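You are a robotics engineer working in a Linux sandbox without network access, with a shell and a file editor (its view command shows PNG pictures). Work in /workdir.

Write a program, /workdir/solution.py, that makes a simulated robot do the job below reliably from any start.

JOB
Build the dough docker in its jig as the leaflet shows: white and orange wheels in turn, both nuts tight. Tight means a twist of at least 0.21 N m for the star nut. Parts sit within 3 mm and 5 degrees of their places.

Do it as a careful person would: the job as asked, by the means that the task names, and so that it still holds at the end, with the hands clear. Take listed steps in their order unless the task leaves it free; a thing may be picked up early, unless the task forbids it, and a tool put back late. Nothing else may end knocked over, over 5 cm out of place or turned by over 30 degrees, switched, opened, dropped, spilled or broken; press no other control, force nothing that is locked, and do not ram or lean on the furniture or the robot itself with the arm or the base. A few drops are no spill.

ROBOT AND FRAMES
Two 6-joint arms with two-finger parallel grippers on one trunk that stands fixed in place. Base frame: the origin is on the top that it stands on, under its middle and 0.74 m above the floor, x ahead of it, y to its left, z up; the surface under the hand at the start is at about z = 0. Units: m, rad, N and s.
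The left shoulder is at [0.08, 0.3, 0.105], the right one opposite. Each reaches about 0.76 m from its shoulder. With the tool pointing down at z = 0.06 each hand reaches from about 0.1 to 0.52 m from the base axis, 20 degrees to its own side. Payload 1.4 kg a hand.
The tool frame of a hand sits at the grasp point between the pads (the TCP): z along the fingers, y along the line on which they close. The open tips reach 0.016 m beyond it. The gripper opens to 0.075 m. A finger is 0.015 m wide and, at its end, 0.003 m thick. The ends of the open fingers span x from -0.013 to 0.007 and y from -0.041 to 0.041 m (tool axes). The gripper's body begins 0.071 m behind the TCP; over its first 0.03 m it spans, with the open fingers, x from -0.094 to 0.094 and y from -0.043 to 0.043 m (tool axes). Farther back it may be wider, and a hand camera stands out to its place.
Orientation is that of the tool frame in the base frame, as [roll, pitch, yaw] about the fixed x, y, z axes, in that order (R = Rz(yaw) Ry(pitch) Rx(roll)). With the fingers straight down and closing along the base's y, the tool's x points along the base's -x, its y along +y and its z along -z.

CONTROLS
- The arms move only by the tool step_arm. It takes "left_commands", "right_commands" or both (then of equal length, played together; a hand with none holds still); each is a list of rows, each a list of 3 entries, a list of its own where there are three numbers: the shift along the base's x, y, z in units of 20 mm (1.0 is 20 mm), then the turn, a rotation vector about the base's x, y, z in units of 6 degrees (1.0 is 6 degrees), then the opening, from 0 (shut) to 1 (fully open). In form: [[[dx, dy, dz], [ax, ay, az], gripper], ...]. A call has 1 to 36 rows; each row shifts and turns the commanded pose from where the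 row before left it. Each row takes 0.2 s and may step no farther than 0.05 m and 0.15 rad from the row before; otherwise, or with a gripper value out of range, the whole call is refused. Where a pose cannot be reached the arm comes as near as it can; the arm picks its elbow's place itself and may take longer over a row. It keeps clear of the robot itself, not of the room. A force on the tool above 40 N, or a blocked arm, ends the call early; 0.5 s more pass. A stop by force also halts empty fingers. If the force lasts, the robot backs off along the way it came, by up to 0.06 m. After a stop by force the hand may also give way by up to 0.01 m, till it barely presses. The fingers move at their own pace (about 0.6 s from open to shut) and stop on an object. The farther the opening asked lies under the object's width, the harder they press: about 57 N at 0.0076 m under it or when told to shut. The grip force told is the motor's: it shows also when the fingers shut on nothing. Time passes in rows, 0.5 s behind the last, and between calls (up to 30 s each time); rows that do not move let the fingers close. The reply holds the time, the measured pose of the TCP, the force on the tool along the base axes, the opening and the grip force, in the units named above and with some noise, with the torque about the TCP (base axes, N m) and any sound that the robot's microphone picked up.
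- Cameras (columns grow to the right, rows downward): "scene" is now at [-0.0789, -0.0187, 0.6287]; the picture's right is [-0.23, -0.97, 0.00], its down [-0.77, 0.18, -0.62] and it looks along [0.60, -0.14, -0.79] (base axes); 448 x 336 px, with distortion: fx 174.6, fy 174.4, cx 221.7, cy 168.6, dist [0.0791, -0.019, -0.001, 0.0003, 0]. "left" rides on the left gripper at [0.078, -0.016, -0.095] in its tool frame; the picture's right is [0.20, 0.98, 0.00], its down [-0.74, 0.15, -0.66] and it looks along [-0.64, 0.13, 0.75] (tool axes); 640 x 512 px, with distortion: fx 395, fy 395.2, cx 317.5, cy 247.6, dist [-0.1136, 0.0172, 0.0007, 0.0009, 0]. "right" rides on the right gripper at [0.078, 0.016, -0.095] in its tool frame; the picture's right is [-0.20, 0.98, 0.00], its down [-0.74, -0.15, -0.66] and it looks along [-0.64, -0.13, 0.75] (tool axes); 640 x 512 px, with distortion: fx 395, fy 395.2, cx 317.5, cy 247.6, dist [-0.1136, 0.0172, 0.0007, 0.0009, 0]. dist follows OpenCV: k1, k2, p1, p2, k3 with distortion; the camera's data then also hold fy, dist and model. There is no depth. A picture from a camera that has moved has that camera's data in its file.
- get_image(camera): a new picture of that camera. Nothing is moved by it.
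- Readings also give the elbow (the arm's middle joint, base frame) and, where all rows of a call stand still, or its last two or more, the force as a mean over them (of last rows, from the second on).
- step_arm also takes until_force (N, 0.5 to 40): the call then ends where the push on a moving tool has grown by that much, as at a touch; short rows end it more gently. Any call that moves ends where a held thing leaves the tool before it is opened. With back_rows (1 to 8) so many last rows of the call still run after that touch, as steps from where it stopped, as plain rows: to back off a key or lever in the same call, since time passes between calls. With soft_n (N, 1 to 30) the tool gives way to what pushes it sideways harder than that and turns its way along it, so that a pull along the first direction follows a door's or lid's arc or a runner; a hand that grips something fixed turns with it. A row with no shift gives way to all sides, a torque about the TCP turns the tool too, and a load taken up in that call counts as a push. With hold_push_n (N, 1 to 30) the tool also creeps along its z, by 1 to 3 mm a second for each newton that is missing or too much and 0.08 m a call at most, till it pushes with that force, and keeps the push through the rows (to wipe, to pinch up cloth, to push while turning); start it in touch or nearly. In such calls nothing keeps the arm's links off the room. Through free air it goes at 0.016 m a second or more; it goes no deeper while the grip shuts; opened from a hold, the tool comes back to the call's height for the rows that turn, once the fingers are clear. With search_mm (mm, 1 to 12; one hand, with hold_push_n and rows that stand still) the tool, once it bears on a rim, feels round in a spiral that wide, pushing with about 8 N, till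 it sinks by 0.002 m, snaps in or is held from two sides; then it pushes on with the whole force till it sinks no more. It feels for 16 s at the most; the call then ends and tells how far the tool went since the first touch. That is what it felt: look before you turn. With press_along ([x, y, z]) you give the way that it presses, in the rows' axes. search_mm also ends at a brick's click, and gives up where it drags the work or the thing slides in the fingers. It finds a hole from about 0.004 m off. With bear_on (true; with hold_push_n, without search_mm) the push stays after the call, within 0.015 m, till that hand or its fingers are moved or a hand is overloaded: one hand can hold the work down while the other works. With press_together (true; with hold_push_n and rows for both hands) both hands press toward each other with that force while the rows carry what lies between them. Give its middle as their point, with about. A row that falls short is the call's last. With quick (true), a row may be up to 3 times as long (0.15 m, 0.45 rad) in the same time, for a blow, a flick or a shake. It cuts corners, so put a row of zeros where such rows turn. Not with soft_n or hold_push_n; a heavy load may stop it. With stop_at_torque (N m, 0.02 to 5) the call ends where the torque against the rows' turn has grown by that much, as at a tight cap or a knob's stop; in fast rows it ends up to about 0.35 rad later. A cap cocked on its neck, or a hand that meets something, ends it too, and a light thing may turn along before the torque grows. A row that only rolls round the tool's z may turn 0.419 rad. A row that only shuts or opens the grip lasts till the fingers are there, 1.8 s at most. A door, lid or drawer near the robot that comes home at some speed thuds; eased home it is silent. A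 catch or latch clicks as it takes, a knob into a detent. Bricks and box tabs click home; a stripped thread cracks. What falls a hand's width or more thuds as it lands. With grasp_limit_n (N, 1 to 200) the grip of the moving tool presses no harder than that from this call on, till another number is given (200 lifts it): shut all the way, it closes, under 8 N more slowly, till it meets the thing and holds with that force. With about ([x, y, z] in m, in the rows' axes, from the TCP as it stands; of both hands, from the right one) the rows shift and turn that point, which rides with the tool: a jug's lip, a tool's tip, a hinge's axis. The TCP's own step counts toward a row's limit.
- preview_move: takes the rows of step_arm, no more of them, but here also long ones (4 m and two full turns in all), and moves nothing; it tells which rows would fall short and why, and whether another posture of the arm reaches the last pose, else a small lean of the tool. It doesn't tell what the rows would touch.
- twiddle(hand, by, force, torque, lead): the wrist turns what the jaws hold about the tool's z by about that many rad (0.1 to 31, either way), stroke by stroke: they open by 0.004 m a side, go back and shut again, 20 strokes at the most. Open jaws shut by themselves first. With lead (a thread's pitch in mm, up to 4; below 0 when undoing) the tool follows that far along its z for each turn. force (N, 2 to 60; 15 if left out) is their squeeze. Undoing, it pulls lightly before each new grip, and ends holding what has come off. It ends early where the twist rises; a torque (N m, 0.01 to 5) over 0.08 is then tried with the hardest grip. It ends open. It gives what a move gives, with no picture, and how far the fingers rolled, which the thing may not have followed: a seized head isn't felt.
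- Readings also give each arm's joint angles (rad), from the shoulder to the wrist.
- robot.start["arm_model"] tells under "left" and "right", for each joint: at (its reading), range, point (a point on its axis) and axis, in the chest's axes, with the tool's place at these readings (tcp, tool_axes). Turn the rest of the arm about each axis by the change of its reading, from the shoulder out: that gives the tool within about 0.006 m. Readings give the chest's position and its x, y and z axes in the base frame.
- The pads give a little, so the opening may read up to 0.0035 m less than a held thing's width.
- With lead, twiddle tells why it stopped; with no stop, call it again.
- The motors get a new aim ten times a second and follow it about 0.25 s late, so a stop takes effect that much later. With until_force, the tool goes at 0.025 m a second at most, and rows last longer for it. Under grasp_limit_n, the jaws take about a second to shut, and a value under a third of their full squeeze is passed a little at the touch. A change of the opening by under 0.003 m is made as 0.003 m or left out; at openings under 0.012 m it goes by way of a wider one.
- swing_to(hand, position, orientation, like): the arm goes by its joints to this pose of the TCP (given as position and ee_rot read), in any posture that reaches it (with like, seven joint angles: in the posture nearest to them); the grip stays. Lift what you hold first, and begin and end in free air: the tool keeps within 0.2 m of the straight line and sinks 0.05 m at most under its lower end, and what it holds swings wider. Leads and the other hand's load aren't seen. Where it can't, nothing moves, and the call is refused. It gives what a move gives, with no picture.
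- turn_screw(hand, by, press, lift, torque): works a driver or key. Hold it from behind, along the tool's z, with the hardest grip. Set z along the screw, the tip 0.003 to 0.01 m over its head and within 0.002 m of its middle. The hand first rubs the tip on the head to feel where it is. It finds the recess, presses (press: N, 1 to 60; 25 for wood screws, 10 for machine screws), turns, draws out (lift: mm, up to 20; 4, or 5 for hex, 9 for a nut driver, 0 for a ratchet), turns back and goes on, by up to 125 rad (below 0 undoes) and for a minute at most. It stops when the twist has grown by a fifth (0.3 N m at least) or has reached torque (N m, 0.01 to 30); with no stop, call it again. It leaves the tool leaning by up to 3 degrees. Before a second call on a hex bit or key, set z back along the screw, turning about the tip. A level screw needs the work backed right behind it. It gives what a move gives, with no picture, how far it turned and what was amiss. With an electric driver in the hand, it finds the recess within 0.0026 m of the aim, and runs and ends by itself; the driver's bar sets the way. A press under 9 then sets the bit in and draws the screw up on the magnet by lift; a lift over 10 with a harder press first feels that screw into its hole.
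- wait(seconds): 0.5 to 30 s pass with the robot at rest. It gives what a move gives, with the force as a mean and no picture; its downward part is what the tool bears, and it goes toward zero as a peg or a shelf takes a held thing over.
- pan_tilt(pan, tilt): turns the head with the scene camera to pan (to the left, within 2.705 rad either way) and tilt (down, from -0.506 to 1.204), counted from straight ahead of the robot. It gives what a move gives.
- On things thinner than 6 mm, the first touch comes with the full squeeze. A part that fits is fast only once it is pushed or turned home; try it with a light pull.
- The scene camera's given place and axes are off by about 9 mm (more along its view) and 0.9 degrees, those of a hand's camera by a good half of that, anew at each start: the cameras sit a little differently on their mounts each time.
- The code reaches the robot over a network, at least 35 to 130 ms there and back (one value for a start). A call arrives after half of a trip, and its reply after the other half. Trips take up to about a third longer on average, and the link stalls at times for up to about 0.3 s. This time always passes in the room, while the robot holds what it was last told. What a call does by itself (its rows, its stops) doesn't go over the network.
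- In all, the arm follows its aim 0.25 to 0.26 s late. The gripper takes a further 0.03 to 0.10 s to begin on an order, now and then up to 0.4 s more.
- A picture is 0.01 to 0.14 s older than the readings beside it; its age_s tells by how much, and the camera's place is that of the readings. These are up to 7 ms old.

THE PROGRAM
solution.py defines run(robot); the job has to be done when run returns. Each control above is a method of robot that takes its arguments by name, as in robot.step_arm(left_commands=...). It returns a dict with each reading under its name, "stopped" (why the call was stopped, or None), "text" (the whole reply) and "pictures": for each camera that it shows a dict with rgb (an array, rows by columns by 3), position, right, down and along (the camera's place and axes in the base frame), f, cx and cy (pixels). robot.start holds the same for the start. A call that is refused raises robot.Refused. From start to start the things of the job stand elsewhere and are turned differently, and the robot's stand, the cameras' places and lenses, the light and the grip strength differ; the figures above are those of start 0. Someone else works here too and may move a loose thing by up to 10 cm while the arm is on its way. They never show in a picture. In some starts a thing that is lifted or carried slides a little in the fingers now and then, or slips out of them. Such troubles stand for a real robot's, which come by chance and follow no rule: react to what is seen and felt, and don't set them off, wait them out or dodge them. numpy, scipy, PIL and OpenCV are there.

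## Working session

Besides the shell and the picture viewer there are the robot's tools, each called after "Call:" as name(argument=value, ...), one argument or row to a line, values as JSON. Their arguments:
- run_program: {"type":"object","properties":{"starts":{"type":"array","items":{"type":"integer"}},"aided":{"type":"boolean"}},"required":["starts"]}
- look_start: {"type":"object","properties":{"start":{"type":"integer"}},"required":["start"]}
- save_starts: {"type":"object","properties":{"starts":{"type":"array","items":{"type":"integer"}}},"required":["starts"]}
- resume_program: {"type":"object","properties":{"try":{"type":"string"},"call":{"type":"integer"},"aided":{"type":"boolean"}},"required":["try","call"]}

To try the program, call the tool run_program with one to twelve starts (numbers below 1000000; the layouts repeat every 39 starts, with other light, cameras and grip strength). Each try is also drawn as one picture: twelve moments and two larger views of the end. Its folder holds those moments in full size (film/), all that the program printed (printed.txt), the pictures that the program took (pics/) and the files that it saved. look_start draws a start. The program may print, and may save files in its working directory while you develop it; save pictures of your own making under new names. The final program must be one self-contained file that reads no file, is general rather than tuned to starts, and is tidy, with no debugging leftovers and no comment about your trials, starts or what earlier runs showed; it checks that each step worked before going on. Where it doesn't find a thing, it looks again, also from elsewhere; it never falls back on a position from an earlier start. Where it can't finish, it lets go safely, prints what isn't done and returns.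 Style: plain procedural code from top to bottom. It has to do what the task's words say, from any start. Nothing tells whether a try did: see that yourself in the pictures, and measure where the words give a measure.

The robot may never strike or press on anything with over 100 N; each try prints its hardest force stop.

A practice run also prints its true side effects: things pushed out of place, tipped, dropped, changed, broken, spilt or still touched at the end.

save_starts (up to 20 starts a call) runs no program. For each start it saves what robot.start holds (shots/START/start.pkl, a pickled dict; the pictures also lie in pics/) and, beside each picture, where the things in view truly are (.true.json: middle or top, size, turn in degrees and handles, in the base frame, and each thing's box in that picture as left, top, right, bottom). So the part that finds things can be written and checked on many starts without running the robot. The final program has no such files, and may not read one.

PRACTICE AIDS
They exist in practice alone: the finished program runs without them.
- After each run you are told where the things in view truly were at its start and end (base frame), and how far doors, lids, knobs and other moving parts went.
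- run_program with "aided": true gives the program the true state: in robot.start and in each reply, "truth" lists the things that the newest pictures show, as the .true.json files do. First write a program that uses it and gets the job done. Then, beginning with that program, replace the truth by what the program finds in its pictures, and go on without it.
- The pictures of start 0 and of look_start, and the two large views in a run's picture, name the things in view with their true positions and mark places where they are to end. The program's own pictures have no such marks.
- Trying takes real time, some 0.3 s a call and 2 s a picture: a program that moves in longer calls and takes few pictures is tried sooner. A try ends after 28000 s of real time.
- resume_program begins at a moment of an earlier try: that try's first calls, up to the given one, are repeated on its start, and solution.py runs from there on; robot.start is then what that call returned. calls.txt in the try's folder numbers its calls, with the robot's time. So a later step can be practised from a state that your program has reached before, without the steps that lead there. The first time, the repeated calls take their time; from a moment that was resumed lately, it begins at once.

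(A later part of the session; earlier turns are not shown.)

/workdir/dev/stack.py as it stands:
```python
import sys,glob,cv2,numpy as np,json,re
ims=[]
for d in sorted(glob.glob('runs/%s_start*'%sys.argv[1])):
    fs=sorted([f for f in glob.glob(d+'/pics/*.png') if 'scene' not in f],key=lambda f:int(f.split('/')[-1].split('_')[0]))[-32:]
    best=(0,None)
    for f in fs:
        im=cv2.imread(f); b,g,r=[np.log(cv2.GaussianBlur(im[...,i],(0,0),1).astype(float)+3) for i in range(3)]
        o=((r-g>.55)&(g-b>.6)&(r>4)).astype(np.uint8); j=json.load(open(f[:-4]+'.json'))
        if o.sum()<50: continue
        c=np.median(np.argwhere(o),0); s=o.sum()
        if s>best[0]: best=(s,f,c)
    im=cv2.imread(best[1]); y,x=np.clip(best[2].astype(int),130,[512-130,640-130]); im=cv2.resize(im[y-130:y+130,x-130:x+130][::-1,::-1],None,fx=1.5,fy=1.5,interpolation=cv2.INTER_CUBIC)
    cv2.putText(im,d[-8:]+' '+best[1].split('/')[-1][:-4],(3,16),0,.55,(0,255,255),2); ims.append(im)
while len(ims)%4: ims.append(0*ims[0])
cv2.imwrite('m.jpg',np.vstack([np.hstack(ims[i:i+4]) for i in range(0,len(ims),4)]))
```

View /workdir/m.jpg

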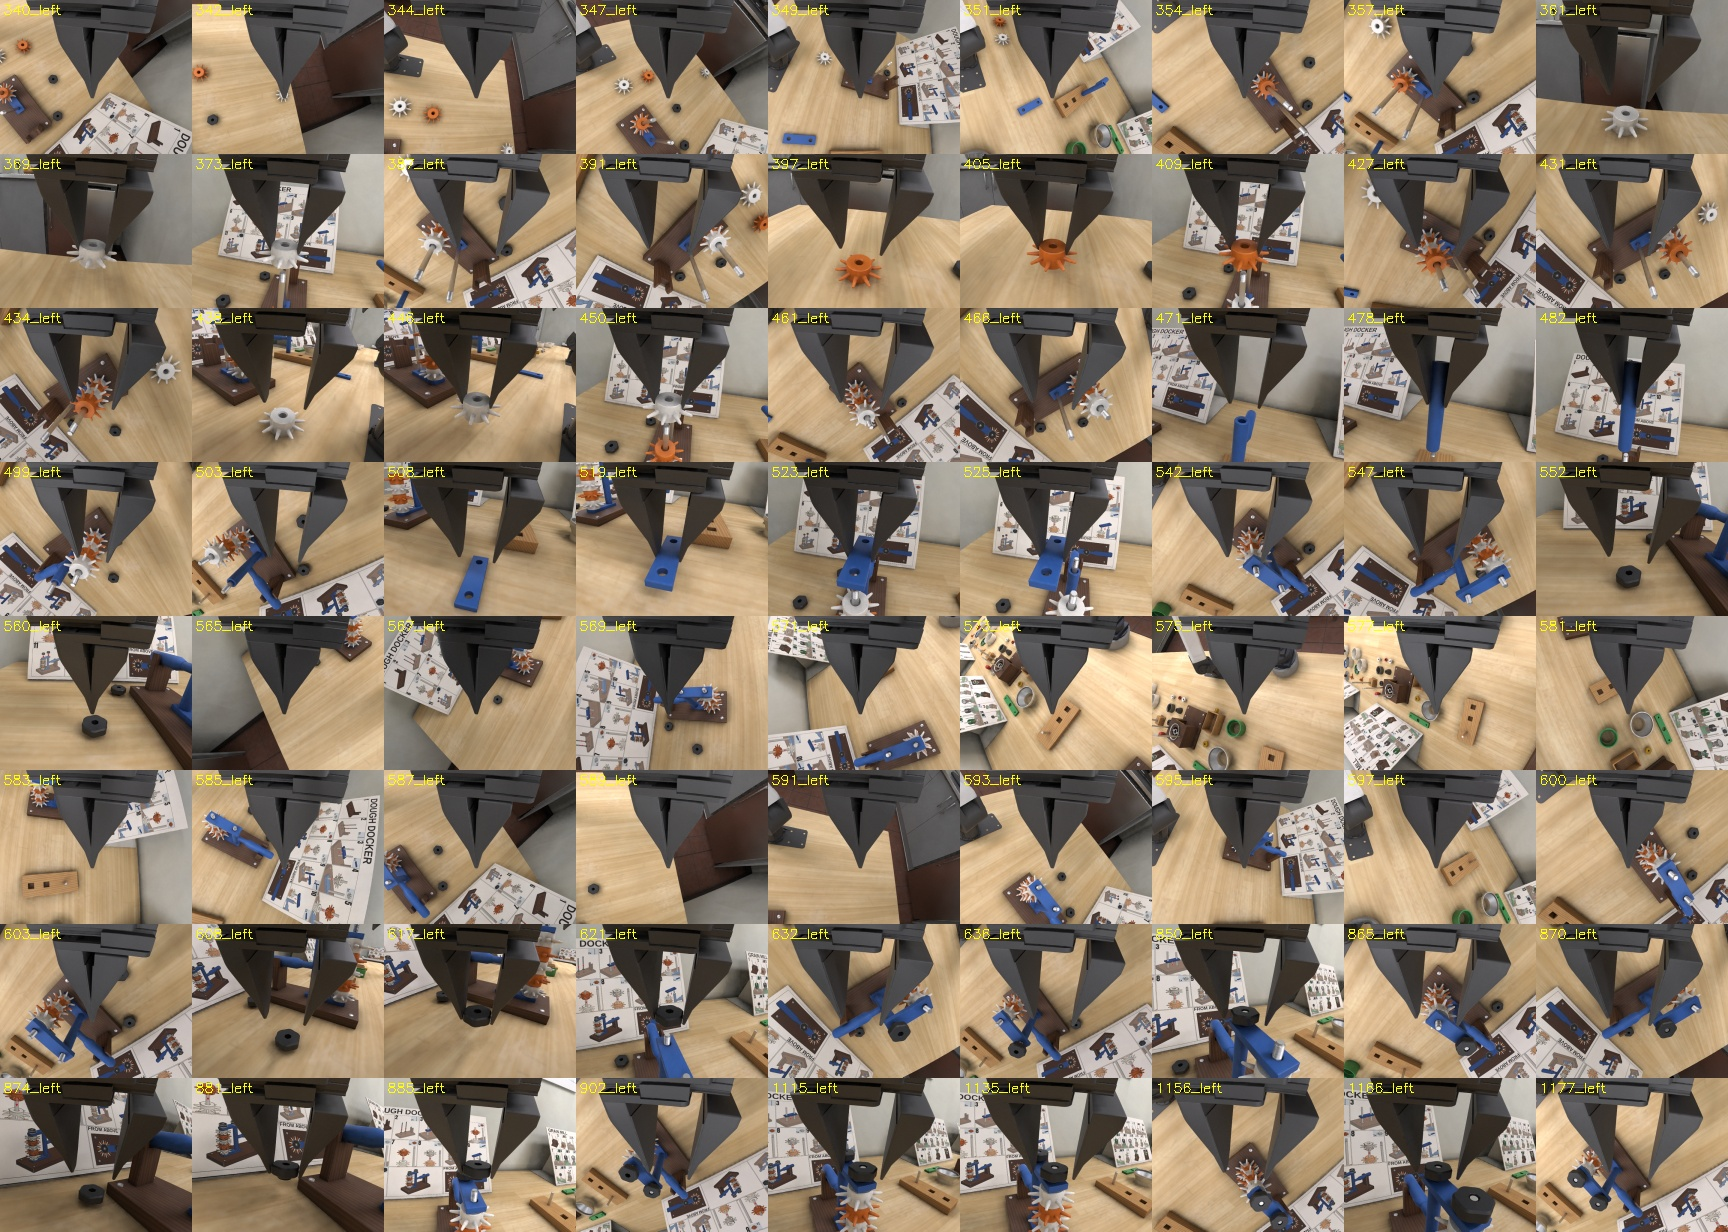

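Call:
run_program(
  starts=[312,314,316,318,320,322,324,327,329,331,334,336],
)

```text
start 312: the program ran to its end; ended at 2379 s after 1047 calls; force stops 0; side effects: none; picture: runs/041_start312/film.png
truly, at the start (base frame, m): long bolt middle [0.287, -0.371, 0.083], turned -80.0 degrees; side arm middle [0.336, -0.178, 0.004], turned -81.0 degrees; long bolt middle [0.331, -0.363, 0.083], turned -80.0 degrees; side arm middle [0.277, -0.198, 0.004], turned 106.0 degrees; pin wheel middle [0.202, 0.065, 0.011], turned 21.0 degrees; pin wheel middle [0.307, 0.049, 0.011], turned 106.0 degrees; pin wheel middle [0.401, 0.057, 0.011], turned -79.0 degrees; pin wheel middle [0.421, 0.217, 0.011], turned -129.0 degrees; pin wheel middle [0.312, 0.189, 0.011], turned 168.0 degrees; docker handle middle [0.441, -0.342, 0.078], turned -80.0 degrees; star nut middle [0.204, -0.242, 0.008], turned -34.0 degrees; star nut middle [0.497, -0.263, 0.008], turned 146.0 degrees; bolt rack middle [0.346, -0.36, 0.035], turned -80.0 degrees; dough docker leaflet middle [0.588, 0.04, 0.133], turned -91.0 degrees; hopper middle [0.39, -0.515, 0.023], turned -90.0 degrees; burr housing middle [0.27, -0.5, 0.019], turned -90.0 degrees
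truly, at the end (base frame, m): long bolt middle [0.314, -0.07, 0.085], turned -3.0 degrees; side arm middle [0.342, -0.07, 0.141], turned -179.0 degrees; long bolt middle [0.37, -0.07, 0.085], turned -3.0 degrees; side arm middle [0.342, -0.069, 0.022], turned 0.0 degrees; pin wheel middle [0.315, -0.07, 0.037], turned 0.0 degrees; pin wheel middle [0.315, -0.07, 0.059], turned 105.0 degrees; pin wheel middle [0.315, -0.07, 0.081], turned -71.0 degrees; pin wheel middle [0.314, -0.07, 0.103], turned 145.0 degrees; pin wheel middle [0.314, -0.07, 0.125], turned 145.0 degrees; docker handle middle [0.426, -0.069, 0.082], turned -90.0 degrees; star nut middle [0.314, -0.07, 0.153], turned 63.0 degrees; star nut middle [0.37, -0.07, 0.154], turned 79.0 degrees; burr housing middle [0.27, -0.5, 0.019], turned -90.0 degrees; bolt rack middle [0.346, -0.36, 0.035], turned -80.0 degrees; hopper middle [0.39, -0.515, 0.023], turned -90.0 degrees; flour bin middle [0.276, -0.605, 0.023], turned -90.0 degrees
The docker is built and both nuts are tight.

start 314: the program ran to its end; ended at 2071 s after 950 calls; force stops 0; side effects: none; picture: runs/041_start314/film.png
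truly, at the start (base frame, m): long bolt middle [0.211, 0.154, 0.083], turned -77.0 degrees; side arm middle [0.26, 0.325, 0.004], turned -101.0 degrees; long bolt middle [0.255, 0.164, 0.083], turned -77.0 degrees; side arm middle [0.47, 0.099, 0.004], turned 5.0 degrees; pin wheel middle [0.199, 0.726, 0.011], turned -120.0 degrees; pin wheel middle [0.51, 0.658, 0.011], turned -133.0 degrees; pin wheel middle [0.22, 0.436, 0.011], turned -96.0 degrees; pin wheel middle [0.404, 0.564, 0.011], turned 69.0 degrees; docker handle middle [0.364, 0.189, 0.078], turned -77.0 degrees; star nut middle [0.27, 0.526, 0.008], turned 22.0 degrees; star nut middle [0.311, 0.635, 0.008], turned 23.0 degrees; thumb nut middle [0.38, -0.12, 0.007], turned -90.0 degrees; ring burr middle [0.318, -0.46, 0.012], turned -90.0 degrees; grain mill leaflet middle [0.634, -0.25, 0.133], turned -90.0 degrees; spindle middle [0.415, -0.522, 0.081], turned -90.0 degrees; flour bin middle [0.276, -0.105, 0.023], turned -90.0 degrees
truly, at the end (base frame, m): long bolt middle [0.314, 0.43, 0.085], turned -3.0 degrees; side arm middle [0.343, 0.43, 0.022], turned 180.0 degrees; long bolt middle [0.37, 0.43, 0.085], turned -3.0 degrees; side arm middle [0.342, 0.43, 0.141], turned 2.0 degrees; pin wheel middle [0.315, 0.43, 0.037], turned 0.0 degrees; pin wheel middle [0.315, 0.431, 0.059], turned -179.0 degrees; pin wheel middle [0.314, 0.431, 0.125], turned -143.0 degrees; pin wheel middle [0.315, 0.431, 0.103], turned -36.0 degrees; pin wheel middle [0.315, 0.43, 0.081], turned 105.0 degrees; docker handle middle [0.426, 0.43, 0.082], turned -90.0 degrees; star nut middle [0.314, 0.431, 0.153], turned -2.0 degrees; star nut middle [0.37, 0.431, 0.154], turned -98.0 degrees; spindle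 middle [0.415, -0.522, 0.081], turned -90.0 degrees; spindle holder middle [0.415, -0.522, 0.015], turned -90.0 degrees; bolt rack middle [0.27, 0.167, 0.035], turned -77.0 degrees; sieve frame middle [0.33, -0.685, 0.02], turned -90.0 degrees
The docker is built and both nuts are tight.

start 316: the program ran to its end; ended at 1836 s after 843 calls; force stops 0; side effects: none; picture: runs/041_start316/film.png
truly, at the start (base frame, m): long bolt middle [0.18, 0.097, 0.083], turned -86.0 degrees; side arm middle [0.428, 0.169, 0.004], turned -24.0 degrees; long bolt middle [0.225, 0.1, 0.083], turned -86.0 degrees; side arm middle [0.49, 0.041, 0.004], turned -132.0 degrees; pin wheel middle [0.165, 0.357, 0.011], turned -32.0 degrees; pin wheel middle [0.273, 0.561, 0.011], turned -39.0 degrees; pin wheel middle [0.522, 0.599, 0.011], turned -121.0 degrees; pin wheel middle [0.398, 0.499, 0.011], turned -153.0 degrees; docker handle middle [0.337, 0.107, 0.078], turned -87.0 degrees; star nut middle [0.443, 0.238, 0.008], turned -35.0 degrees; star nut middle [0.261, 0.457, 0.008], turned 175.0 degrees; thumb nut middle [0.38, -0.22, 0.007], turned -90.0 degrees; bridge middle [0.48, -0.185, 0.005], turned -90.0 degrees; hopper middle [0.39, -0.115, 0.023], turned -90.0 degrees; grain mill leaflet middle [0.634, -0.35, 0.133], turned -90.0 degrees; burr housing middle [0.27, -0.1, 0.019], turned -90.0 degrees
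truly, at the end (base frame, m): long bolt middle [0.37, 0.33, 0.085], turned -3.0 degrees; side arm middle [0.342, 0.33, 0.022], turned -1.0 degrees; long bolt middle [0.314, 0.33, 0.085], turned -93.0 degrees; side arm middle [0.342, 0.331, 0.141], turned -179.0 degrees; pin wheel middle [0.314, 0.331, 0.125], turned 0.0 degrees; pin wheel middle [0.315, 0.33, 0.059], turned -100.0 degrees; pin wheel middle [0.315, 0.33, 0.081], turned -146.0 degrees; pin wheel middle [0.315, 0.331, 0.103], turned 179.0 degrees; pin wheel middle [0.314, 0.33, 0.037], turned -111.0 degrees; docker handle middle [0.426, 0.331, 0.082], turned -90.0 degrees; star nut middle [0.314, 0.331, 0.153], turned 93.0 degrees; star nut middle [0.37, 0.331, 0.154], turned 3.0 degrees; ring burr middle [0.318, -0.56, 0.012], turned -90.0 degrees; spindle middle [0.415, -0.622, 0.081], turned -90.0 degrees; spindle holder middle [0.415, -0.622, 0.015], turned -90.0 degrees; bolt rack middle [0.24, 0.102, 0.035], turned -87.0 degrees
The docker is built and both nuts are tight.

start 318: the program ran to its end; ended at 1789 s after 806 calls; force stops 0; side effects: none; picture: runs/041_start318/film.png
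truly, at the start (base frame, m): long bolt middle [0.21, 0.066, 0.083], turned -80.0 degrees; side arm middle [0.358, 0.248, 0.004], turned -2.0 degrees; long bolt middle [0.254, 0.074, 0.083], turned -80.0 degrees; side arm middle [0.406, 0.419, 0.004], turned -2.0 degrees; pin wheel middle [0.181, 0.581, 0.011], turned 66.0 degrees; pin wheel middle [0.427, 0.5, 0.011], turned -23.0 degrees; pin wheel middle [0.243, 0.454, 0.011], turned 128.0 degrees; pin wheel middle [0.336, 0.621, 0.011], turned 169.0 degrees; docker handle middle [0.365, 0.093, 0.078], turned -80.0 degrees; star nut middle [0.348, 0.496, 0.008], turned 171.0 degrees; star nut middle [0.432, 0.157, 0.008], turned -63.0 degrees; thumb nut middle [0.38, -0.22, 0.007], turned -90.0 degrees; bridge middle [0.48, -0.185, 0.005], turned -90.0 degrees; flour bin middle [0.276, -0.205, 0.023], turned -90.0 degrees; dough docker leaflet middle [0.59, 0.371, 0.133], turned -86.0 degrees; hopper middle [0.39, -0.115, 0.023], turned -90.0 degrees
truly, at the end (base frame, m): long bolt middle [0.37, 0.33, 0.085], turned -3.0 degrees; side arm middle [0.342, 0.33, 0.141], turned 1.0 degrees; long bolt middle [0.314, 0.33, 0.085], turned -93.0 degrees; side arm middle [0.343, 0.329, 0.022], turned 0.0 degrees; pin wheel middle [0.315, 0.33, 0.037], turned -33.0 degrees; pin wheel middle [0.315, 0.33, 0.103], turned -146.0 degrees; pin wheel middle [0.314, 0.33, 0.125], turned -39.0 degrees; pin wheel middle [0.315, 0.33, 0.059], turned 141.0 degrees; pin wheel middle [0.315, 0.33, 0.081], turned 105.0 degrees; docker handle middle [0.426, 0.33, 0.082], turned -90.0 degrees; star nut middle [0.37, 0.33, 0.154], turned 3.0 degrees; star nut middle [0.314, 0.33, 0.153], turned 23.0 degrees; ring burr middle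 [0.318, -0.56, 0.012], turned -90.0 degrees; flour bin middle [0.276, -0.205, 0.023], turned -90.0 degrees; spindle middle [0.415, -0.622, 0.081], turned -90.0 degrees; spindle holder middle [0.415, -0.622, 0.015], turned -90.0 degrees
The docker is built and both nuts are tight.

start 320: the program ran to its end; ended at 1790 s after 824 calls; force stops 0; side effects: none; picture: runs/041_start320/film.png
truly, at the start (base frame, m): long bolt middle [0.272, 0.054, 0.083], turned -85.0 degrees; side arm middle [0.188, 0.303, 0.004], turned 4.0 degrees; long bolt middle [0.317, 0.058, 0.083], turned -85.0 degrees; side arm middle [0.248, 0.194, 0.004], turned -127.0 degrees; pin wheel middle [0.311, 0.456, 0.011], turned -180.0 degrees; pin wheel middle [0.414, 0.545, 0.011], turned -168.0 degrees; pin wheel middle [0.116, 0.578, 0.011], turned -107.0 degrees; pin wheel middle [0.415, 0.444, 0.011], turned 160.0 degrees; docker handle middle [0.429, 0.068, 0.078], turned -85.0 degrees; star nut middle [0.459, 0.156, 0.008], turned 161.0 degrees; star nut middle [0.316, 0.534, 0.008], turned -69.0 degrees; thumb nut middle [0.38, -0.22, 0.007], turned -90.0 degrees; bridge middle [0.48, -0.185, 0.005], turned -90.0 degrees; flour bin middle [0.276, -0.205, 0.023], turned -90.0 degrees; hopper middle [0.39, -0.115, 0.023], turned -90.0 degrees; dough docker leaflet middle [0.625, 0.296, 0.133], turned -91.0 degrees
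truly, at the end (base frame, m): long bolt middle [0.37, 0.33, 0.085], turned -3.0 degrees; side arm middle [0.342, 0.33, 0.141], turned 1.0 degrees; long bolt middle [0.314, 0.33, 0.085], turned -3.0 degrees; side arm middle [0.342, 0.33, 0.022], turned -179.0 degrees; pin wheel middle [0.314, 0.33, 0.125], turned 178.0 degrees; pin wheel middle [0.315, 0.33, 0.059], turned 179.0 degrees; pin wheel middle [0.315, 0.33, 0.037], turned 144.0 degrees; pin wheel middle [0.315, 0.33, 0.103], turned 143.0 degrees; pin wheel middle [0.315, 0.33, 0.081], turned 179.0 degrees; docker handle middle [0.426, 0.331, 0.082], turned -90.0 degrees; star nut middle [0.314, 0.33, 0.153], turned -91.0 degrees; star nut middle [0.37, 0.33, 0.154], turned 64.0 degrees; ring burr middle [0.318, -0.56, 0.012], turned -90.0 degrees; spindle middle [0.415, -0.622, 0.081], turned -90.0 degrees; flour bin middle [0.276, -0.205, 0.023], turned -90.0 degrees; thumb nut middle [0.38, -0.22, 0.007], turned -90.0 degrees
The docker is built and both nuts are tight.

start 322: the program ran to its end; ended at 2289 s after 1153 calls; force stops 0; side effects: none; picture: runs/041_start322/film.png
truly, at the start (base frame, m): long bolt middle [0.312, -0.332, 0.083], turned -99.0 degrees; side arm middle [0.389, -0.211, 0.004], turned 46.0 degrees; long bolt middle [0.356, -0.339, 0.083], turned -99.0 degrees; side arm middle [0.22, -0.394, 0.004], turned -56.0 degrees; pin wheel middle [0.241, -0.161, 0.011], turned 46.0 degrees; pin wheel middle [0.227, -0.054, 0.011], turned -55.0 degrees; pin wheel middle [0.317, 0.196, 0.011], turned 161.0 degrees; pin wheel middle [0.42, 0.048, 0.011], turned 132.0 degrees; pin wheel middle [0.154, 0.108, 0.011], turned -142.0 degrees; docker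 handle middle [0.467, -0.357, 0.078], turned -99.0 degrees; star nut middle [0.312, 0.075, 0.008], turned 97.0 degrees; star nut middle [0.465, -0.19, 0.008], turned -122.0 degrees; bolt rack middle [0.371, -0.342, 0.035], turned -99.0 degrees; burr housing middle [0.27, -0.5, 0.019], turned -90.0 degrees; hopper middle [0.39, -0.515, 0.023], turned -90.0 degrees; dough docker leaflet middle [0.634, -0.07, 0.133], turned -90.0 degrees
truly, at the end (base frame, m): long bolt middle [0.315, -0.069, 0.085], turned -94.0 degrees; side arm middle [0.343, -0.069, 0.141], turned 1.0 degrees; long bolt middle [0.37, -0.069, 0.085], turned -93.0 degrees; side arm middle [0.343, -0.071, 0.022], turned 0.0 degrees; pin wheel middle [0.315, -0.07, 0.081], turned 2.0 degrees; pin wheel middle [0.315, -0.07, 0.059], turned 2.0 degrees; pin wheel middle [0.315, -0.069, 0.125], turned 74.0 degrees; pin wheel middle [0.315, -0.069, 0.103], turned 145.0 degrees; pin wheel middle [0.315, -0.07, 0.037], turned 178.0 degrees; docker handle middle [0.427, -0.069, 0.082], turned -90.0 degrees; star nut middle [0.37, -0.069, 0.154], turned 21.0 degrees; star nut middle [0.314, -0.069, 0.153], turned -116.0 degrees; burr housing middle [0.27, -0.5, 0.019], turned -90.0 degrees; bolt rack middle [0.371, -0.342, 0.035], turned -99.0 degrees; hopper middle [0.39, -0.515, 0.023], turned -90.0 degrees; flour bin middle [0.276, -0.605, 0.023], turned -90.0 degrees
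The docker is built and both nuts are tight.

start 324: the program ran to its end; ended at 1970 s after 912 calls; force stops 0; side effects: none; picture: runs/041_start324/film.png
truly, at the start (base frame, m): long bolt middle [0.177, 0.167, 0.083], turned -99.0 degrees; side arm middle [0.394, 0.234, 0.004], turned 108.0 degrees; side arm middle [0.461, 0.21, 0.004], turned 100.0 degrees; pin wheel middle [0.212, 0.279, 0.011], turned -80.0 degrees; pin wheel middle [0.251, 0.639, 0.011], turned 139.0 degrees; pin wheel middle [0.123, 0.438, 0.011], turned -106.0 degrees; pin wheel middle [0.296, 0.474, 0.011], turned -37.0 degrees; pin wheel middle [0.437, 0.526, 0.011], turned 36.0 degrees; docker handle middle [0.332, 0.142, 0.078], turned -99.0 degrees; star nut middle [0.438, 0.435, 0.008], turned 23.0 degrees; star nut middle [0.237, 0.071, 0.008], turned 34.0 degrees; thumb nut middle [0.38, -0.22, 0.007], turned -90.0 degrees; bridge middle [0.48, -0.185, 0.005], turned -90.0 degrees; flour bin middle [0.276, -0.205, 0.023], turned -90.0 degrees; hopper middle [0.39, -0.115, 0.023], turned -90.0 degrees; dough docker leaflet middle [0.624, 0.322, 0.133], turned -89.0 degrees
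truly, at the end (base frame, m): long bolt middle [0.314, 0.33, 0.085], turned -3.0 degrees; side arm middle [0.343, 0.33, 0.022], turned -180.0 degrees; long bolt middle [0.37, 0.33, 0.085], turned -93.0 degrees; side arm middle [0.342, 0.33, 0.141], turned 1.0 degrees; pin wheel middle [0.314, 0.33, 0.125], turned -1.0 degrees; pin wheel middle [0.315, 0.33, 0.103], turned 71.0 degrees; pin wheel middle [0.315, 0.33, 0.081], turned 106.0 degrees; pin wheel middle [0.315, 0.33, 0.059], turned -38.0 degrees; pin wheel middle [0.315, 0.33, 0.037], turned -34.0 degrees; docker handle middle [0.426, 0.331, 0.082], turned -90.0 degrees; star nut middle [0.314, 0.33, 0.153], turned 73.0 degrees; star nut middle [0.37, 0.33, 0.154], turned 21.0 degrees; ring burr middle [0.318, -0.56, 0.012], turned -90.0 degrees; spindle middle [0.415, -0.622, 0.081], turned -90.0 degrees; bolt rack middle [0.235, 0.158, 0.035], turned -100.0 degrees; spindle holder middle [0.415, -0.622, 0.015], turned -90.0 degrees
The docker is built and both nuts are tight.

start 327: the program ran to its end; ended at 1783 s after 819 calls; force stops 0; side effects: none; picture: runs/041_start327/film.png
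truly, at the start (base frame, m): long bolt middle [0.179, 0.218, 0.083], turned -116.0 degrees; side arm middle [0.382, 0.22, 0.004], turned -4.0 degrees; long bolt middle [0.22, 0.198, 0.083], turned -116.0 degrees; side arm middle [0.49, 0.405, 0.004], turned 108.0 degrees; pin wheel middle [0.184, 0.44, 0.011], turned 161.0 degrees; pin wheel middle [0.133, 0.597, 0.011], turned 92.0 degrees; pin wheel middle [0.444, 0.552, 0.011], turned -42.0 degrees; pin wheel middle [0.328, 0.437, 0.011], turned 114.0 degrees; pin wheel middle [0.344, 0.594, 0.011], turned -108.0 degrees; docker handle middle [0.32, 0.149, 0.078], turned -116.0 degrees; star nut middle [0.5, 0.231, 0.008], turned -164.0 degrees; star nut middle [0.276, 0.076, 0.008], turned -180.0 degrees; thumb nut middle [0.38, -0.22, 0.007], turned -90.0 degrees; bridge middle [0.48, -0.185, 0.005], turned -90.0 degrees; flour bin middle [0.276, -0.205, 0.023], turned -90.0 degrees; hopper middle [0.39, -0.115, 0.023], turned -90.0 degrees
truly, at the end (base frame, m): long bolt middle [0.314, 0.33, 0.085], turned -93.0 degrees; side arm middle [0.342, 0.33, 0.141], turned 2.0 degrees; long bolt middle [0.37, 0.33, 0.085], turned -93.0 degrees; side arm middle [0.343, 0.33, 0.022], turned -179.0 degrees; pin wheel middle [0.314, 0.33, 0.125], turned 73.0 degrees; pin wheel middle [0.315, 0.33, 0.059], turned -1.0 degrees; pin wheel middle [0.315, 0.33, 0.081], turned -73.0 degrees; pin wheel middle [0.315, 0.33, 0.103], turned 144.0 degrees; pin wheel middle [0.315, 0.33, 0.037], turned -149.0 degrees; docker handle middle [0.426, 0.33, 0.082], turned -90.0 degrees; star nut middle [0.314, 0.33, 0.153], turned -106.0 degrees; star nut middle [0.37, 0.33, 0.154], turned 144.0 degrees; ring burr middle [0.318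, -0.56, 0.012], turned -90.0 degrees; spindle middle [0.415, -0.622, 0.081], turned -90.0 degrees; flour bin middle [0.276, -0.205, 0.023], turned -90.0 degrees; bolt rack middle [0.233, 0.192, 0.035], turned -116.0 degrees
The docker is built and both nuts are tight.

start 329: the program ran to its end; ended at 1877 s after 879 calls; force stops 0; side effects: none; picture: runs/041_start329/film.png
truly, at the start (base frame, m): long bolt middle [0.247, 0.068, 0.083], turned -79.0 degrees; side arm middle [0.215, 0.232, 0.004], turned 168.0 degrees; long bolt middle [0.292, 0.077, 0.083], turned -79.0 degrees; side arm middle [0.534, 0.023, 0.004], turned -2.0 degrees; pin wheel middle [0.243, 0.455, 0.011], turned 21.0 degrees; pin wheel middle [0.34, 0.471, 0.011], turned -97.0 degrees; pin wheel middle [0.373, 0.598, 0.011], turned 108.0 degrees; pin wheel middle [0.405, 0.206, 0.011], turned 28.0 degrees; pin wheel middle [0.434, 0.51, 0.011], turned -27.0 degrees; docker handle middle [0.402, 0.098, 0.078], turned -79.0 degrees; star nut middle [0.488, 0.217, 0.008], turned -116.0 degrees; star nut middle [0.296, 0.22, 0.008], turned -73.0 degrees; thumb nut middle [0.38, -0.22, 0.007], turned -90.0 degrees; bridge middle [0.48, -0.185, 0.005], turned -90.0 degrees; flour bin middle [0.276, -0.205, 0.023], turned -90.0 degrees; hopper middle [0.39, -0.115, 0.023], turned -90.0 degrees
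truly, at the end (base frame, m): long bolt middle [0.37, 0.33, 0.085], turned -3.0 degrees; side arm middle [0.342, 0.33, 0.022], turned -180.0 degrees; long bolt middle [0.314, 0.33, 0.085], turned -93.0 degrees; side arm middle [0.342, 0.33, 0.141], turned 1.0 degrees; pin wheel middle [0.315, 0.33, 0.081], turned -34.0 degrees; pin wheel middle [0.315, 0.33, 0.059], turned -144.0 degrees; pin wheel middle [0.314, 0.33, 0.125], turned 36.0 degrees; pin wheel middle [0.315, 0.33, 0.103], turned 37.0 degrees; pin wheel middle [0.315, 0.33, 0.037], turned -72.0 degrees; docker handle middle [0.426, 0.331, 0.082], turned -90.0 degrees; star nut middle [0.314, 0.33, 0.153], turned -31.0 degrees; star nut middle [0.37, 0.33, 0.154], turned 125.0 degrees; ring burr middle [0.318, -0.56, 0.012], turned -90.0 degrees; spindle middle [0.415, -0.622, 0.081], turned -90.0 degrees; flour bin middle [0.276, -0.205, 0.023], turned -90.0 degrees; spindle holder middle [0.415, -0.622, 0.015], turned -90.0 degrees
The docker is built and both nuts are tight.

start 331: the program ran to its end; ended at 2650 s after 1265 calls; force stops 0; side effects: none; picture: runs/041_start331/film.png
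truly, at the start (base frame, m): long bolt middle [0.187, -0.13, 0.083], turned -110.0 degrees; side arm middle [0.435, -0.088, 0.004], turned 127.0 degrees; long bolt middle [0.229, -0.145, 0.083], turned -110.0 degrees; side arm middle [0.56, -0.279, 0.004], turned -142.0 degrees; pin wheel middle [0.161, 0.21, 0.011], turned 11.0 degrees; pin wheel middle [0.194, 0.045, 0.011], turned -176.0 degrees; pin wheel middle [0.435, 0.309, 0.011], turned -129.0 degrees; pin wheel middle [0.334, 0.108, 0.011], turned -123.0 degrees; docker handle middle [0.334, -0.184, 0.078], turned -110.0 degrees; star nut middle [0.243, 0.136, 0.008], turned -81.0 degrees; star nut middle [0.426, 0.118, 0.008], turned -110.0 degrees; hopper middle [0.39, -0.415, 0.023], turned -90.0 degrees; burr housing middle [0.27, -0.4, 0.019], turned -90.0 degrees; bolt rack middle [0.243, -0.15, 0.035], turned -110.0 degrees; bridge middle [0.48, -0.485, 0.005], turned -90.0 degrees; thumb nut middle [0.38, -0.52, 0.007], turned -90.0 degrees
truly, at the end (base frame, m): long bolt middle [0.37, 0.029, 0.085], turned -93.0 degrees; side arm middle [0.343, 0.03, 0.022], turned 179.0 degrees; long bolt middle [0.315, 0.029, 0.085], turned -93.0 degrees; side arm middle [0.343, 0.029, 0.141], turned 180.0 degrees; pin wheel middle [0.314, 0.029, 0.125], turned 108.0 degrees; pin wheel middle [0.315, 0.03, 0.103], turned 107.0 degrees; pin wheel middle [0.315, 0.03, 0.037], turned -109.0 degrees; pin wheel middle [0.315, 0.03, 0.059], turned 143.0 degrees; pin wheel middle [0.315, 0.03, 0.081], turned -73.0 degrees; docker handle middle [0.427, 0.03, 0.082], turned -89.0 degrees; star nut middle [0.37, 0.029, 0.154], turned 61.0 degrees; star nut middle [0.314, 0.029, 0.153], turned 28.0 degrees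; burr housing middle [0.27, -0.4, 0.019], turned -90.0 degrees; flour bin middle [0.276, -0.505, 0.023], turned -90.0 degrees; hopper middle [0.39, -0.415, 0.023], turned -90.0 degrees; thumb nut middle [0.38, -0.52, 0.007], turned -90.0 degrees
The docker is built and both nuts are tight.

start 334: the program ran to its end; ended at 2153 s after 1025 calls; force stops 0; side effects: none; picture: runs/041_start334/film.png
truly, at the start (base frame, m): long bolt middle [0.289, -0.207, 0.083], turned -87.0 degrees; side arm middle [0.244, -0.302, 0.004], turned 169.0 degrees; long bolt middle [0.334, -0.204, 0.083], turned -87.0 degrees; side arm middle [0.462, -0.339, 0.004], turned 29.0 degrees; pin wheel middle [0.175, -0.053, 0.011], turned 65.0 degrees; pin wheel middle [0.501, 0.245, 0.011], turned 81.0 degrees; pin wheel middle [0.333, 0.219, 0.011], turned -171.0 degrees; pin wheel middle [0.371, 0.047, 0.011], turned 135.0 degrees; pin wheel middle [0.479, 0.02, 0.011], turned -45.0 degrees; docker handle middle [0.446, -0.197, 0.078], turned -87.0 degrees; star nut middle [0.09, -0.047, 0.008], turned 46.0 degrees; star nut middle [0.394, 0.15, 0.008], turned -74.0 degrees; bolt rack middle [0.349, -0.203, 0.035], turned -87.0 degrees; hopper middle [0.39, -0.515, 0.023], turned -90.0 degrees; burr housing middle [0.27, -0.5, 0.019], turned -90.0 degrees; dough docker leaflet middle [0.634, -0.07, 0.133], turned -90.0 degrees
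truly, at the end (base frame, m): long bolt middle [0.315, -0.07, 0.085], turned -94.0 degrees; side arm middle [0.342, -0.07, 0.022], turned -180.0 degrees; long bolt middle [0.37, -0.07, 0.085], turned -93.0 degrees; side arm middle [0.342, -0.07, 0.141], turned 0.0 degrees; pin wheel middle [0.315, -0.07, 0.037], turned -7.0 degrees; pin wheel middle [0.315, -0.07, 0.103], turned 0.0 degrees; pin wheel middle [0.315, -0.07, 0.081], turned 71.0 degrees; pin wheel middle [0.315, -0.07, 0.059], turned 179.0 degrees; pin wheel middle [0.315, -0.07, 0.125], turned 0.0 degrees; docker handle middle [0.426, -0.069, 0.082], turned -89.0 degrees; star nut middle [0.37, -0.07, 0.154], turned -158.0 degrees; star nut middle [0.314, -0.07, 0.153], turned -54.0 degrees; burr housing middle [0.27, -0.5, 0.019], turned -90.0 degrees; hopper middle [0.39, -0.515, 0.023], turned -90.0 degrees; flour bin middle [0.276, -0.605, 0.023], turned -90.0 degrees; bolt rack middle [0.349, -0.203, 0.035], turned -86.0 degrees
The docker is built and both nuts are tight.

start 336: the program ran to its end; ended at 2131 s after 987 calls; force stops 0; side effects: none; picture: runs/041_start336/film.png
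truly, at the start (base frame, m): long bolt middle [0.274, -0.164, 0.083], turned -85.0 degrees; side arm middle [0.329, -0.306, 0.004], turned 24.0 degrees; long bolt middle [0.319, -0.16, 0.083], turned -85.0 degrees; side arm middle [0.475, -0.125, 0.004], turned 48.0 degrees; pin wheel middle [0.24, 0.128, 0.011], turned 80.0 degrees; pin wheel middle [0.078, 0.102, 0.011], turned 5.0 degrees; pin wheel middle [0.38, 0.267, 0.011], turned 29.0 degrees; pin wheel middle [0.428, 0.138, 0.011], turned -60.0 degrees; pin wheel middle [0.164, 0.132, 0.011], turned -89.0 degrees; docker handle middle [0.431, -0.152, 0.078], turned -86.0 degrees; star nut middle [0.066, -0.137, 0.008], turned -84.0 degrees; star nut middle [0.202, -0.014, 0.008], turned 25.0 degrees; hopper middle [0.39, -0.415, 0.023], turned -90.0 degrees; bolt rack middle [0.334, -0.159, 0.035], turned -85.0 degrees; burr housing middle [0.27, -0.4, 0.019], turned -90.0 degrees; bridge middle [0.48, -0.485, 0.005], turned -90.0 degrees
truly, at the end (base frame, m): long bolt middle [0.315, 0.03, 0.085], turned -94.0 degrees; side arm middle [0.342, 0.03, 0.022], turned 1.0 degrees; long bolt middle [0.37, 0.03, 0.085], turned -93.0 degrees; side arm middle [0.343, 0.03, 0.141], turned 0.0 degrees; pin wheel middle [0.315, 0.029, 0.081], turned 36.0 degrees; pin wheel middle [0.315, 0.029, 0.103], turned -109.0 degrees; pin wheel middle [0.315, 0.03, 0.037], turned -36.0 degrees; pin wheel middle [0.315, 0.03, 0.059], turned -140.0 degrees; pin wheel middle [0.314, 0.029, 0.125], turned -1.0 degrees; docker handle middle [0.427, 0.03, 0.082], turned -89.0 degrees; star nut middle [0.314, 0.03, 0.153], turned 135.0 degrees; star nut middle [0.37, 0.03, 0.154], turned -39.0 degrees; burr housing middle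 [0.27, -0.4, 0.019], turned -90.0 degrees; flour bin middle [0.276, -0.505, 0.023], turned -90.0 degrees; hopper middle [0.39, -0.415, 0.023], turned -90.0 degrees; thumb nut middle [0.38, -0.52, 0.007], turned -90.0 degrees
The docker is built and both nuts are tight.
```

```bash
cd /workdir && cmp solution.py runs/041_start312/solution.py && cmp solution.py runs/040_start300/solution.py && echo same && grep -c -i -E '# DEV|debug|pickle|truth' solution.py; cat runs/04[01]_*/printed.txt | sort | uniq -c; python dev/stack.py 041; cp m.jpg m1.jpg; F=""; for d in runs/041_start3*; do F="$F $(ls $d/pics/*.png | grep -v scene | sort -V | tail -1)"; done; python - $F <<'E'
import sys,cv2,numpy as np
ims=[]
for f in sys.argv[1:]:
    im=cv2.imread(f)[::-1,::-1].copy(); im=cv2.resize(im,None,fx=.65,fy=.65,interpolation=cv2.INTER_AREA); cv2.putText(im,f.split('/')[1],(3,16),0,.55,(0,255,255),2); ims.append(im)
cv2.imwrite('m2.jpg',np.vstack([np.hstack(ims[i:i+4]) for i in (0,4,8)]))
E
```

```text
same
0
     24 The docker is built and both nuts are tight.
      1 The nut has slipped out of the fingers.
```

View /workdir/m1.jpg

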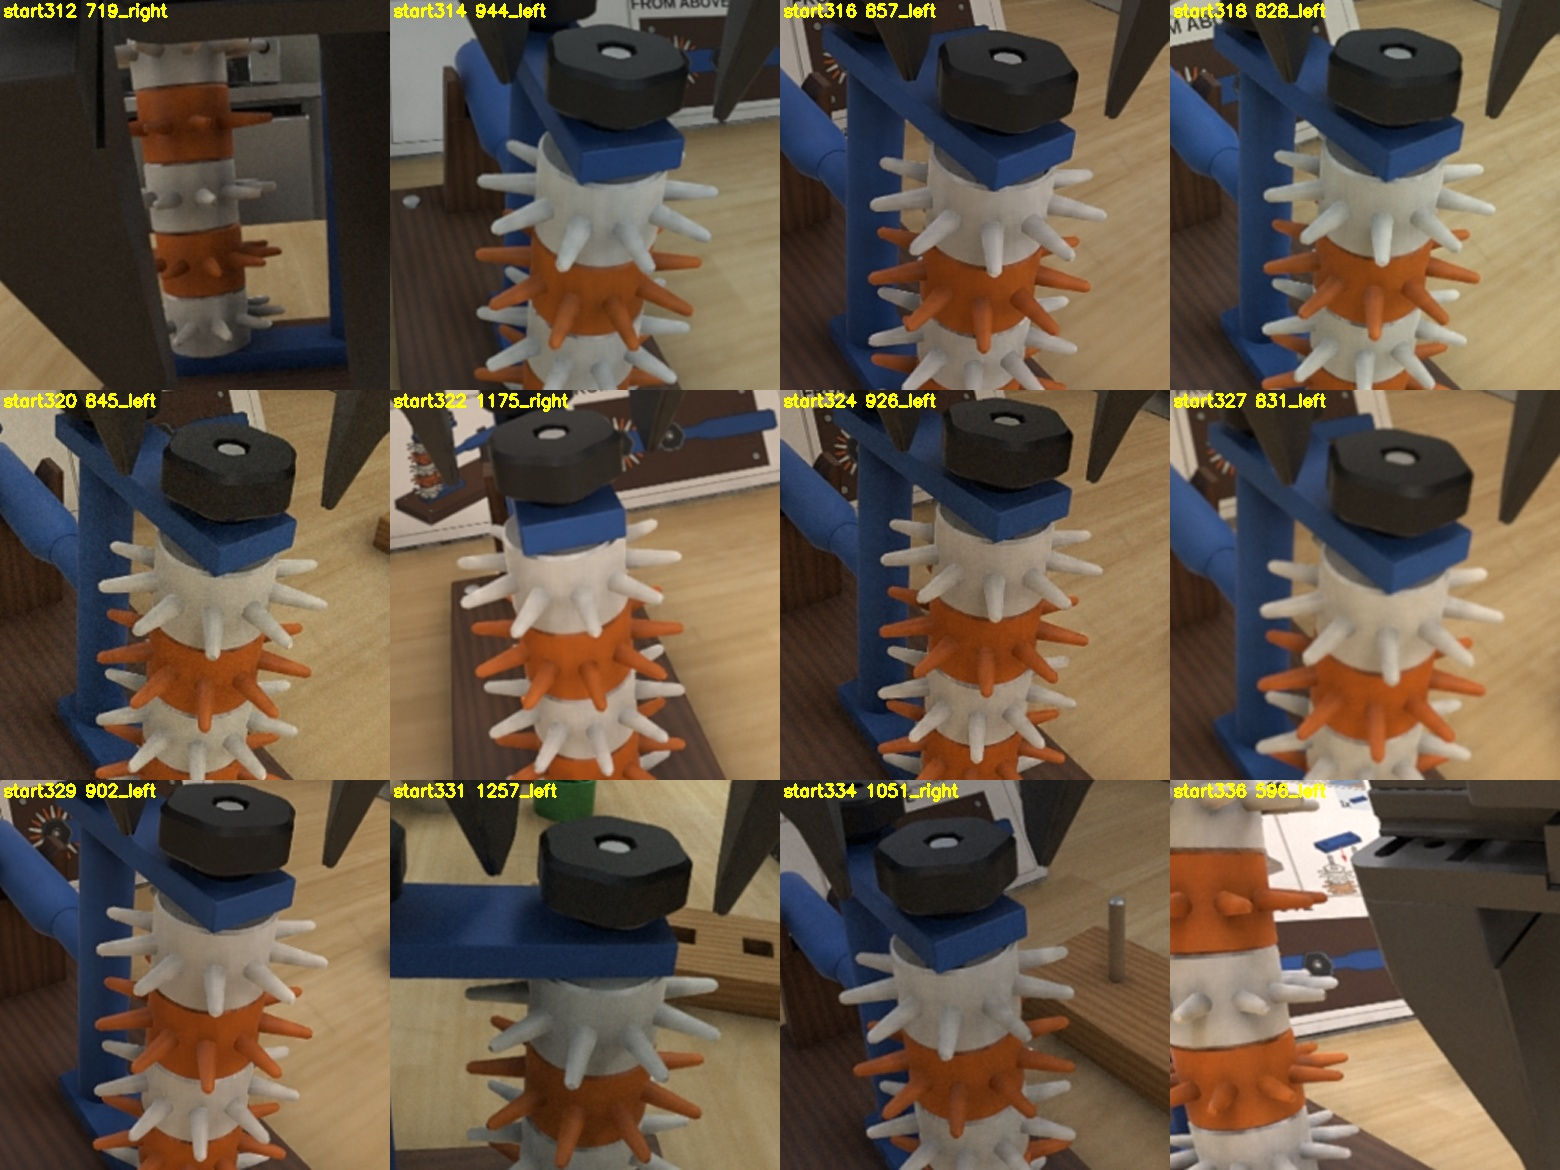

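View /workdir/m2.jpg

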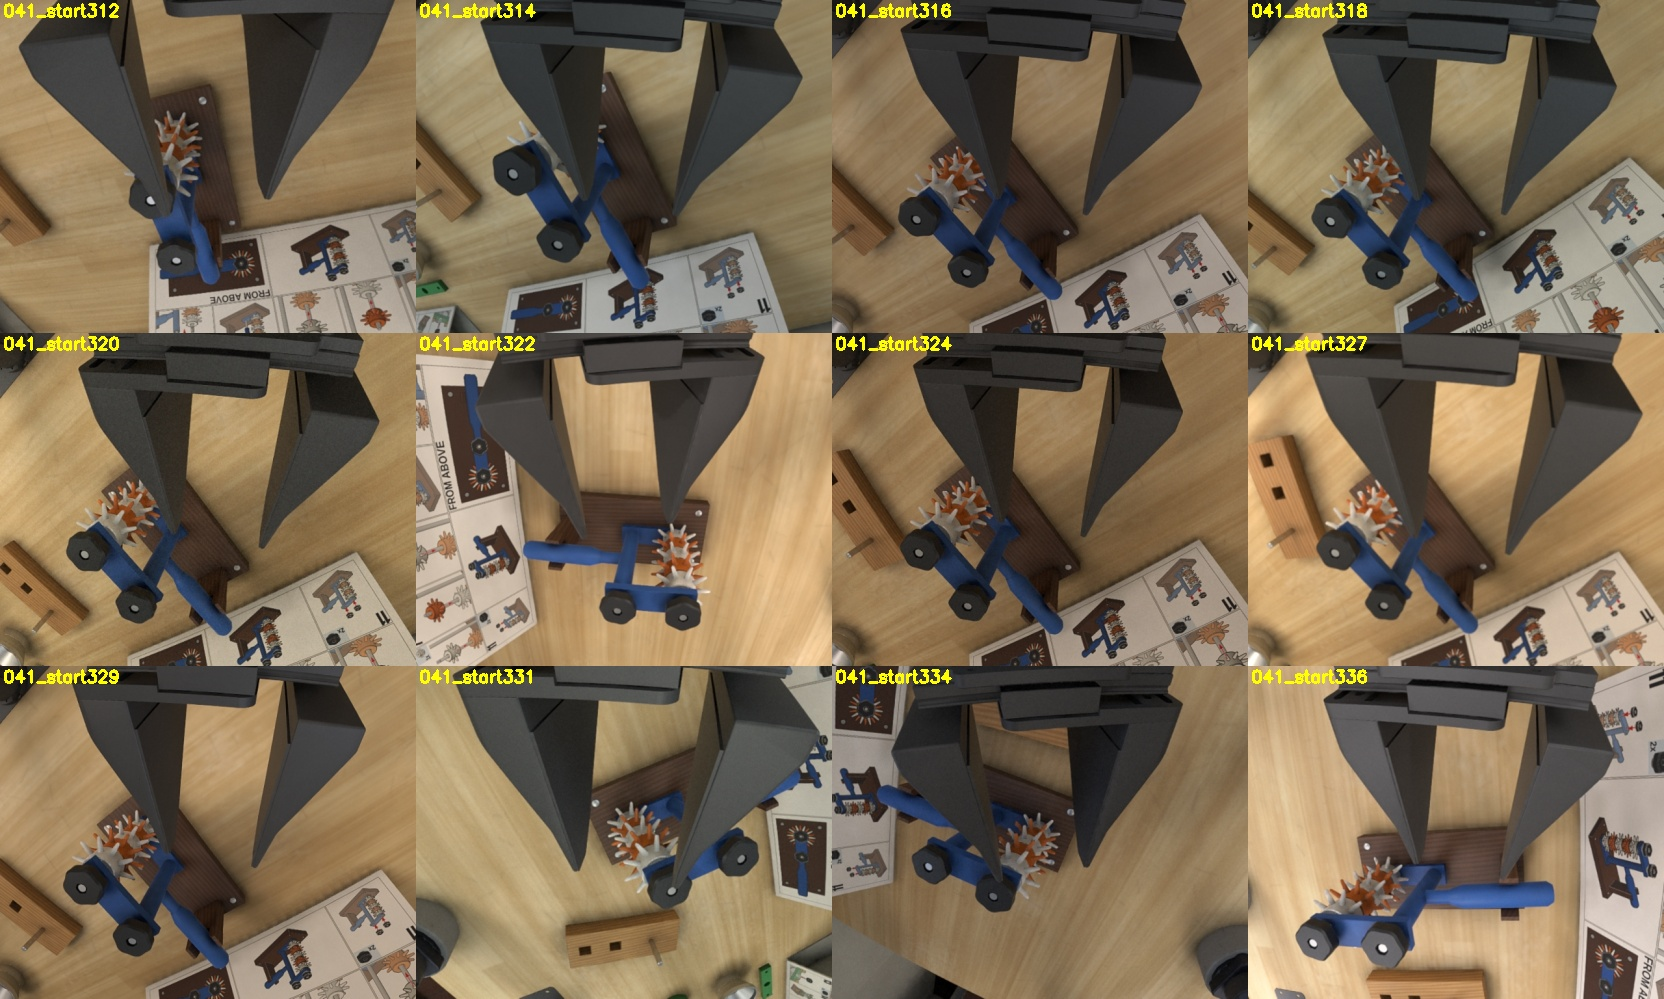

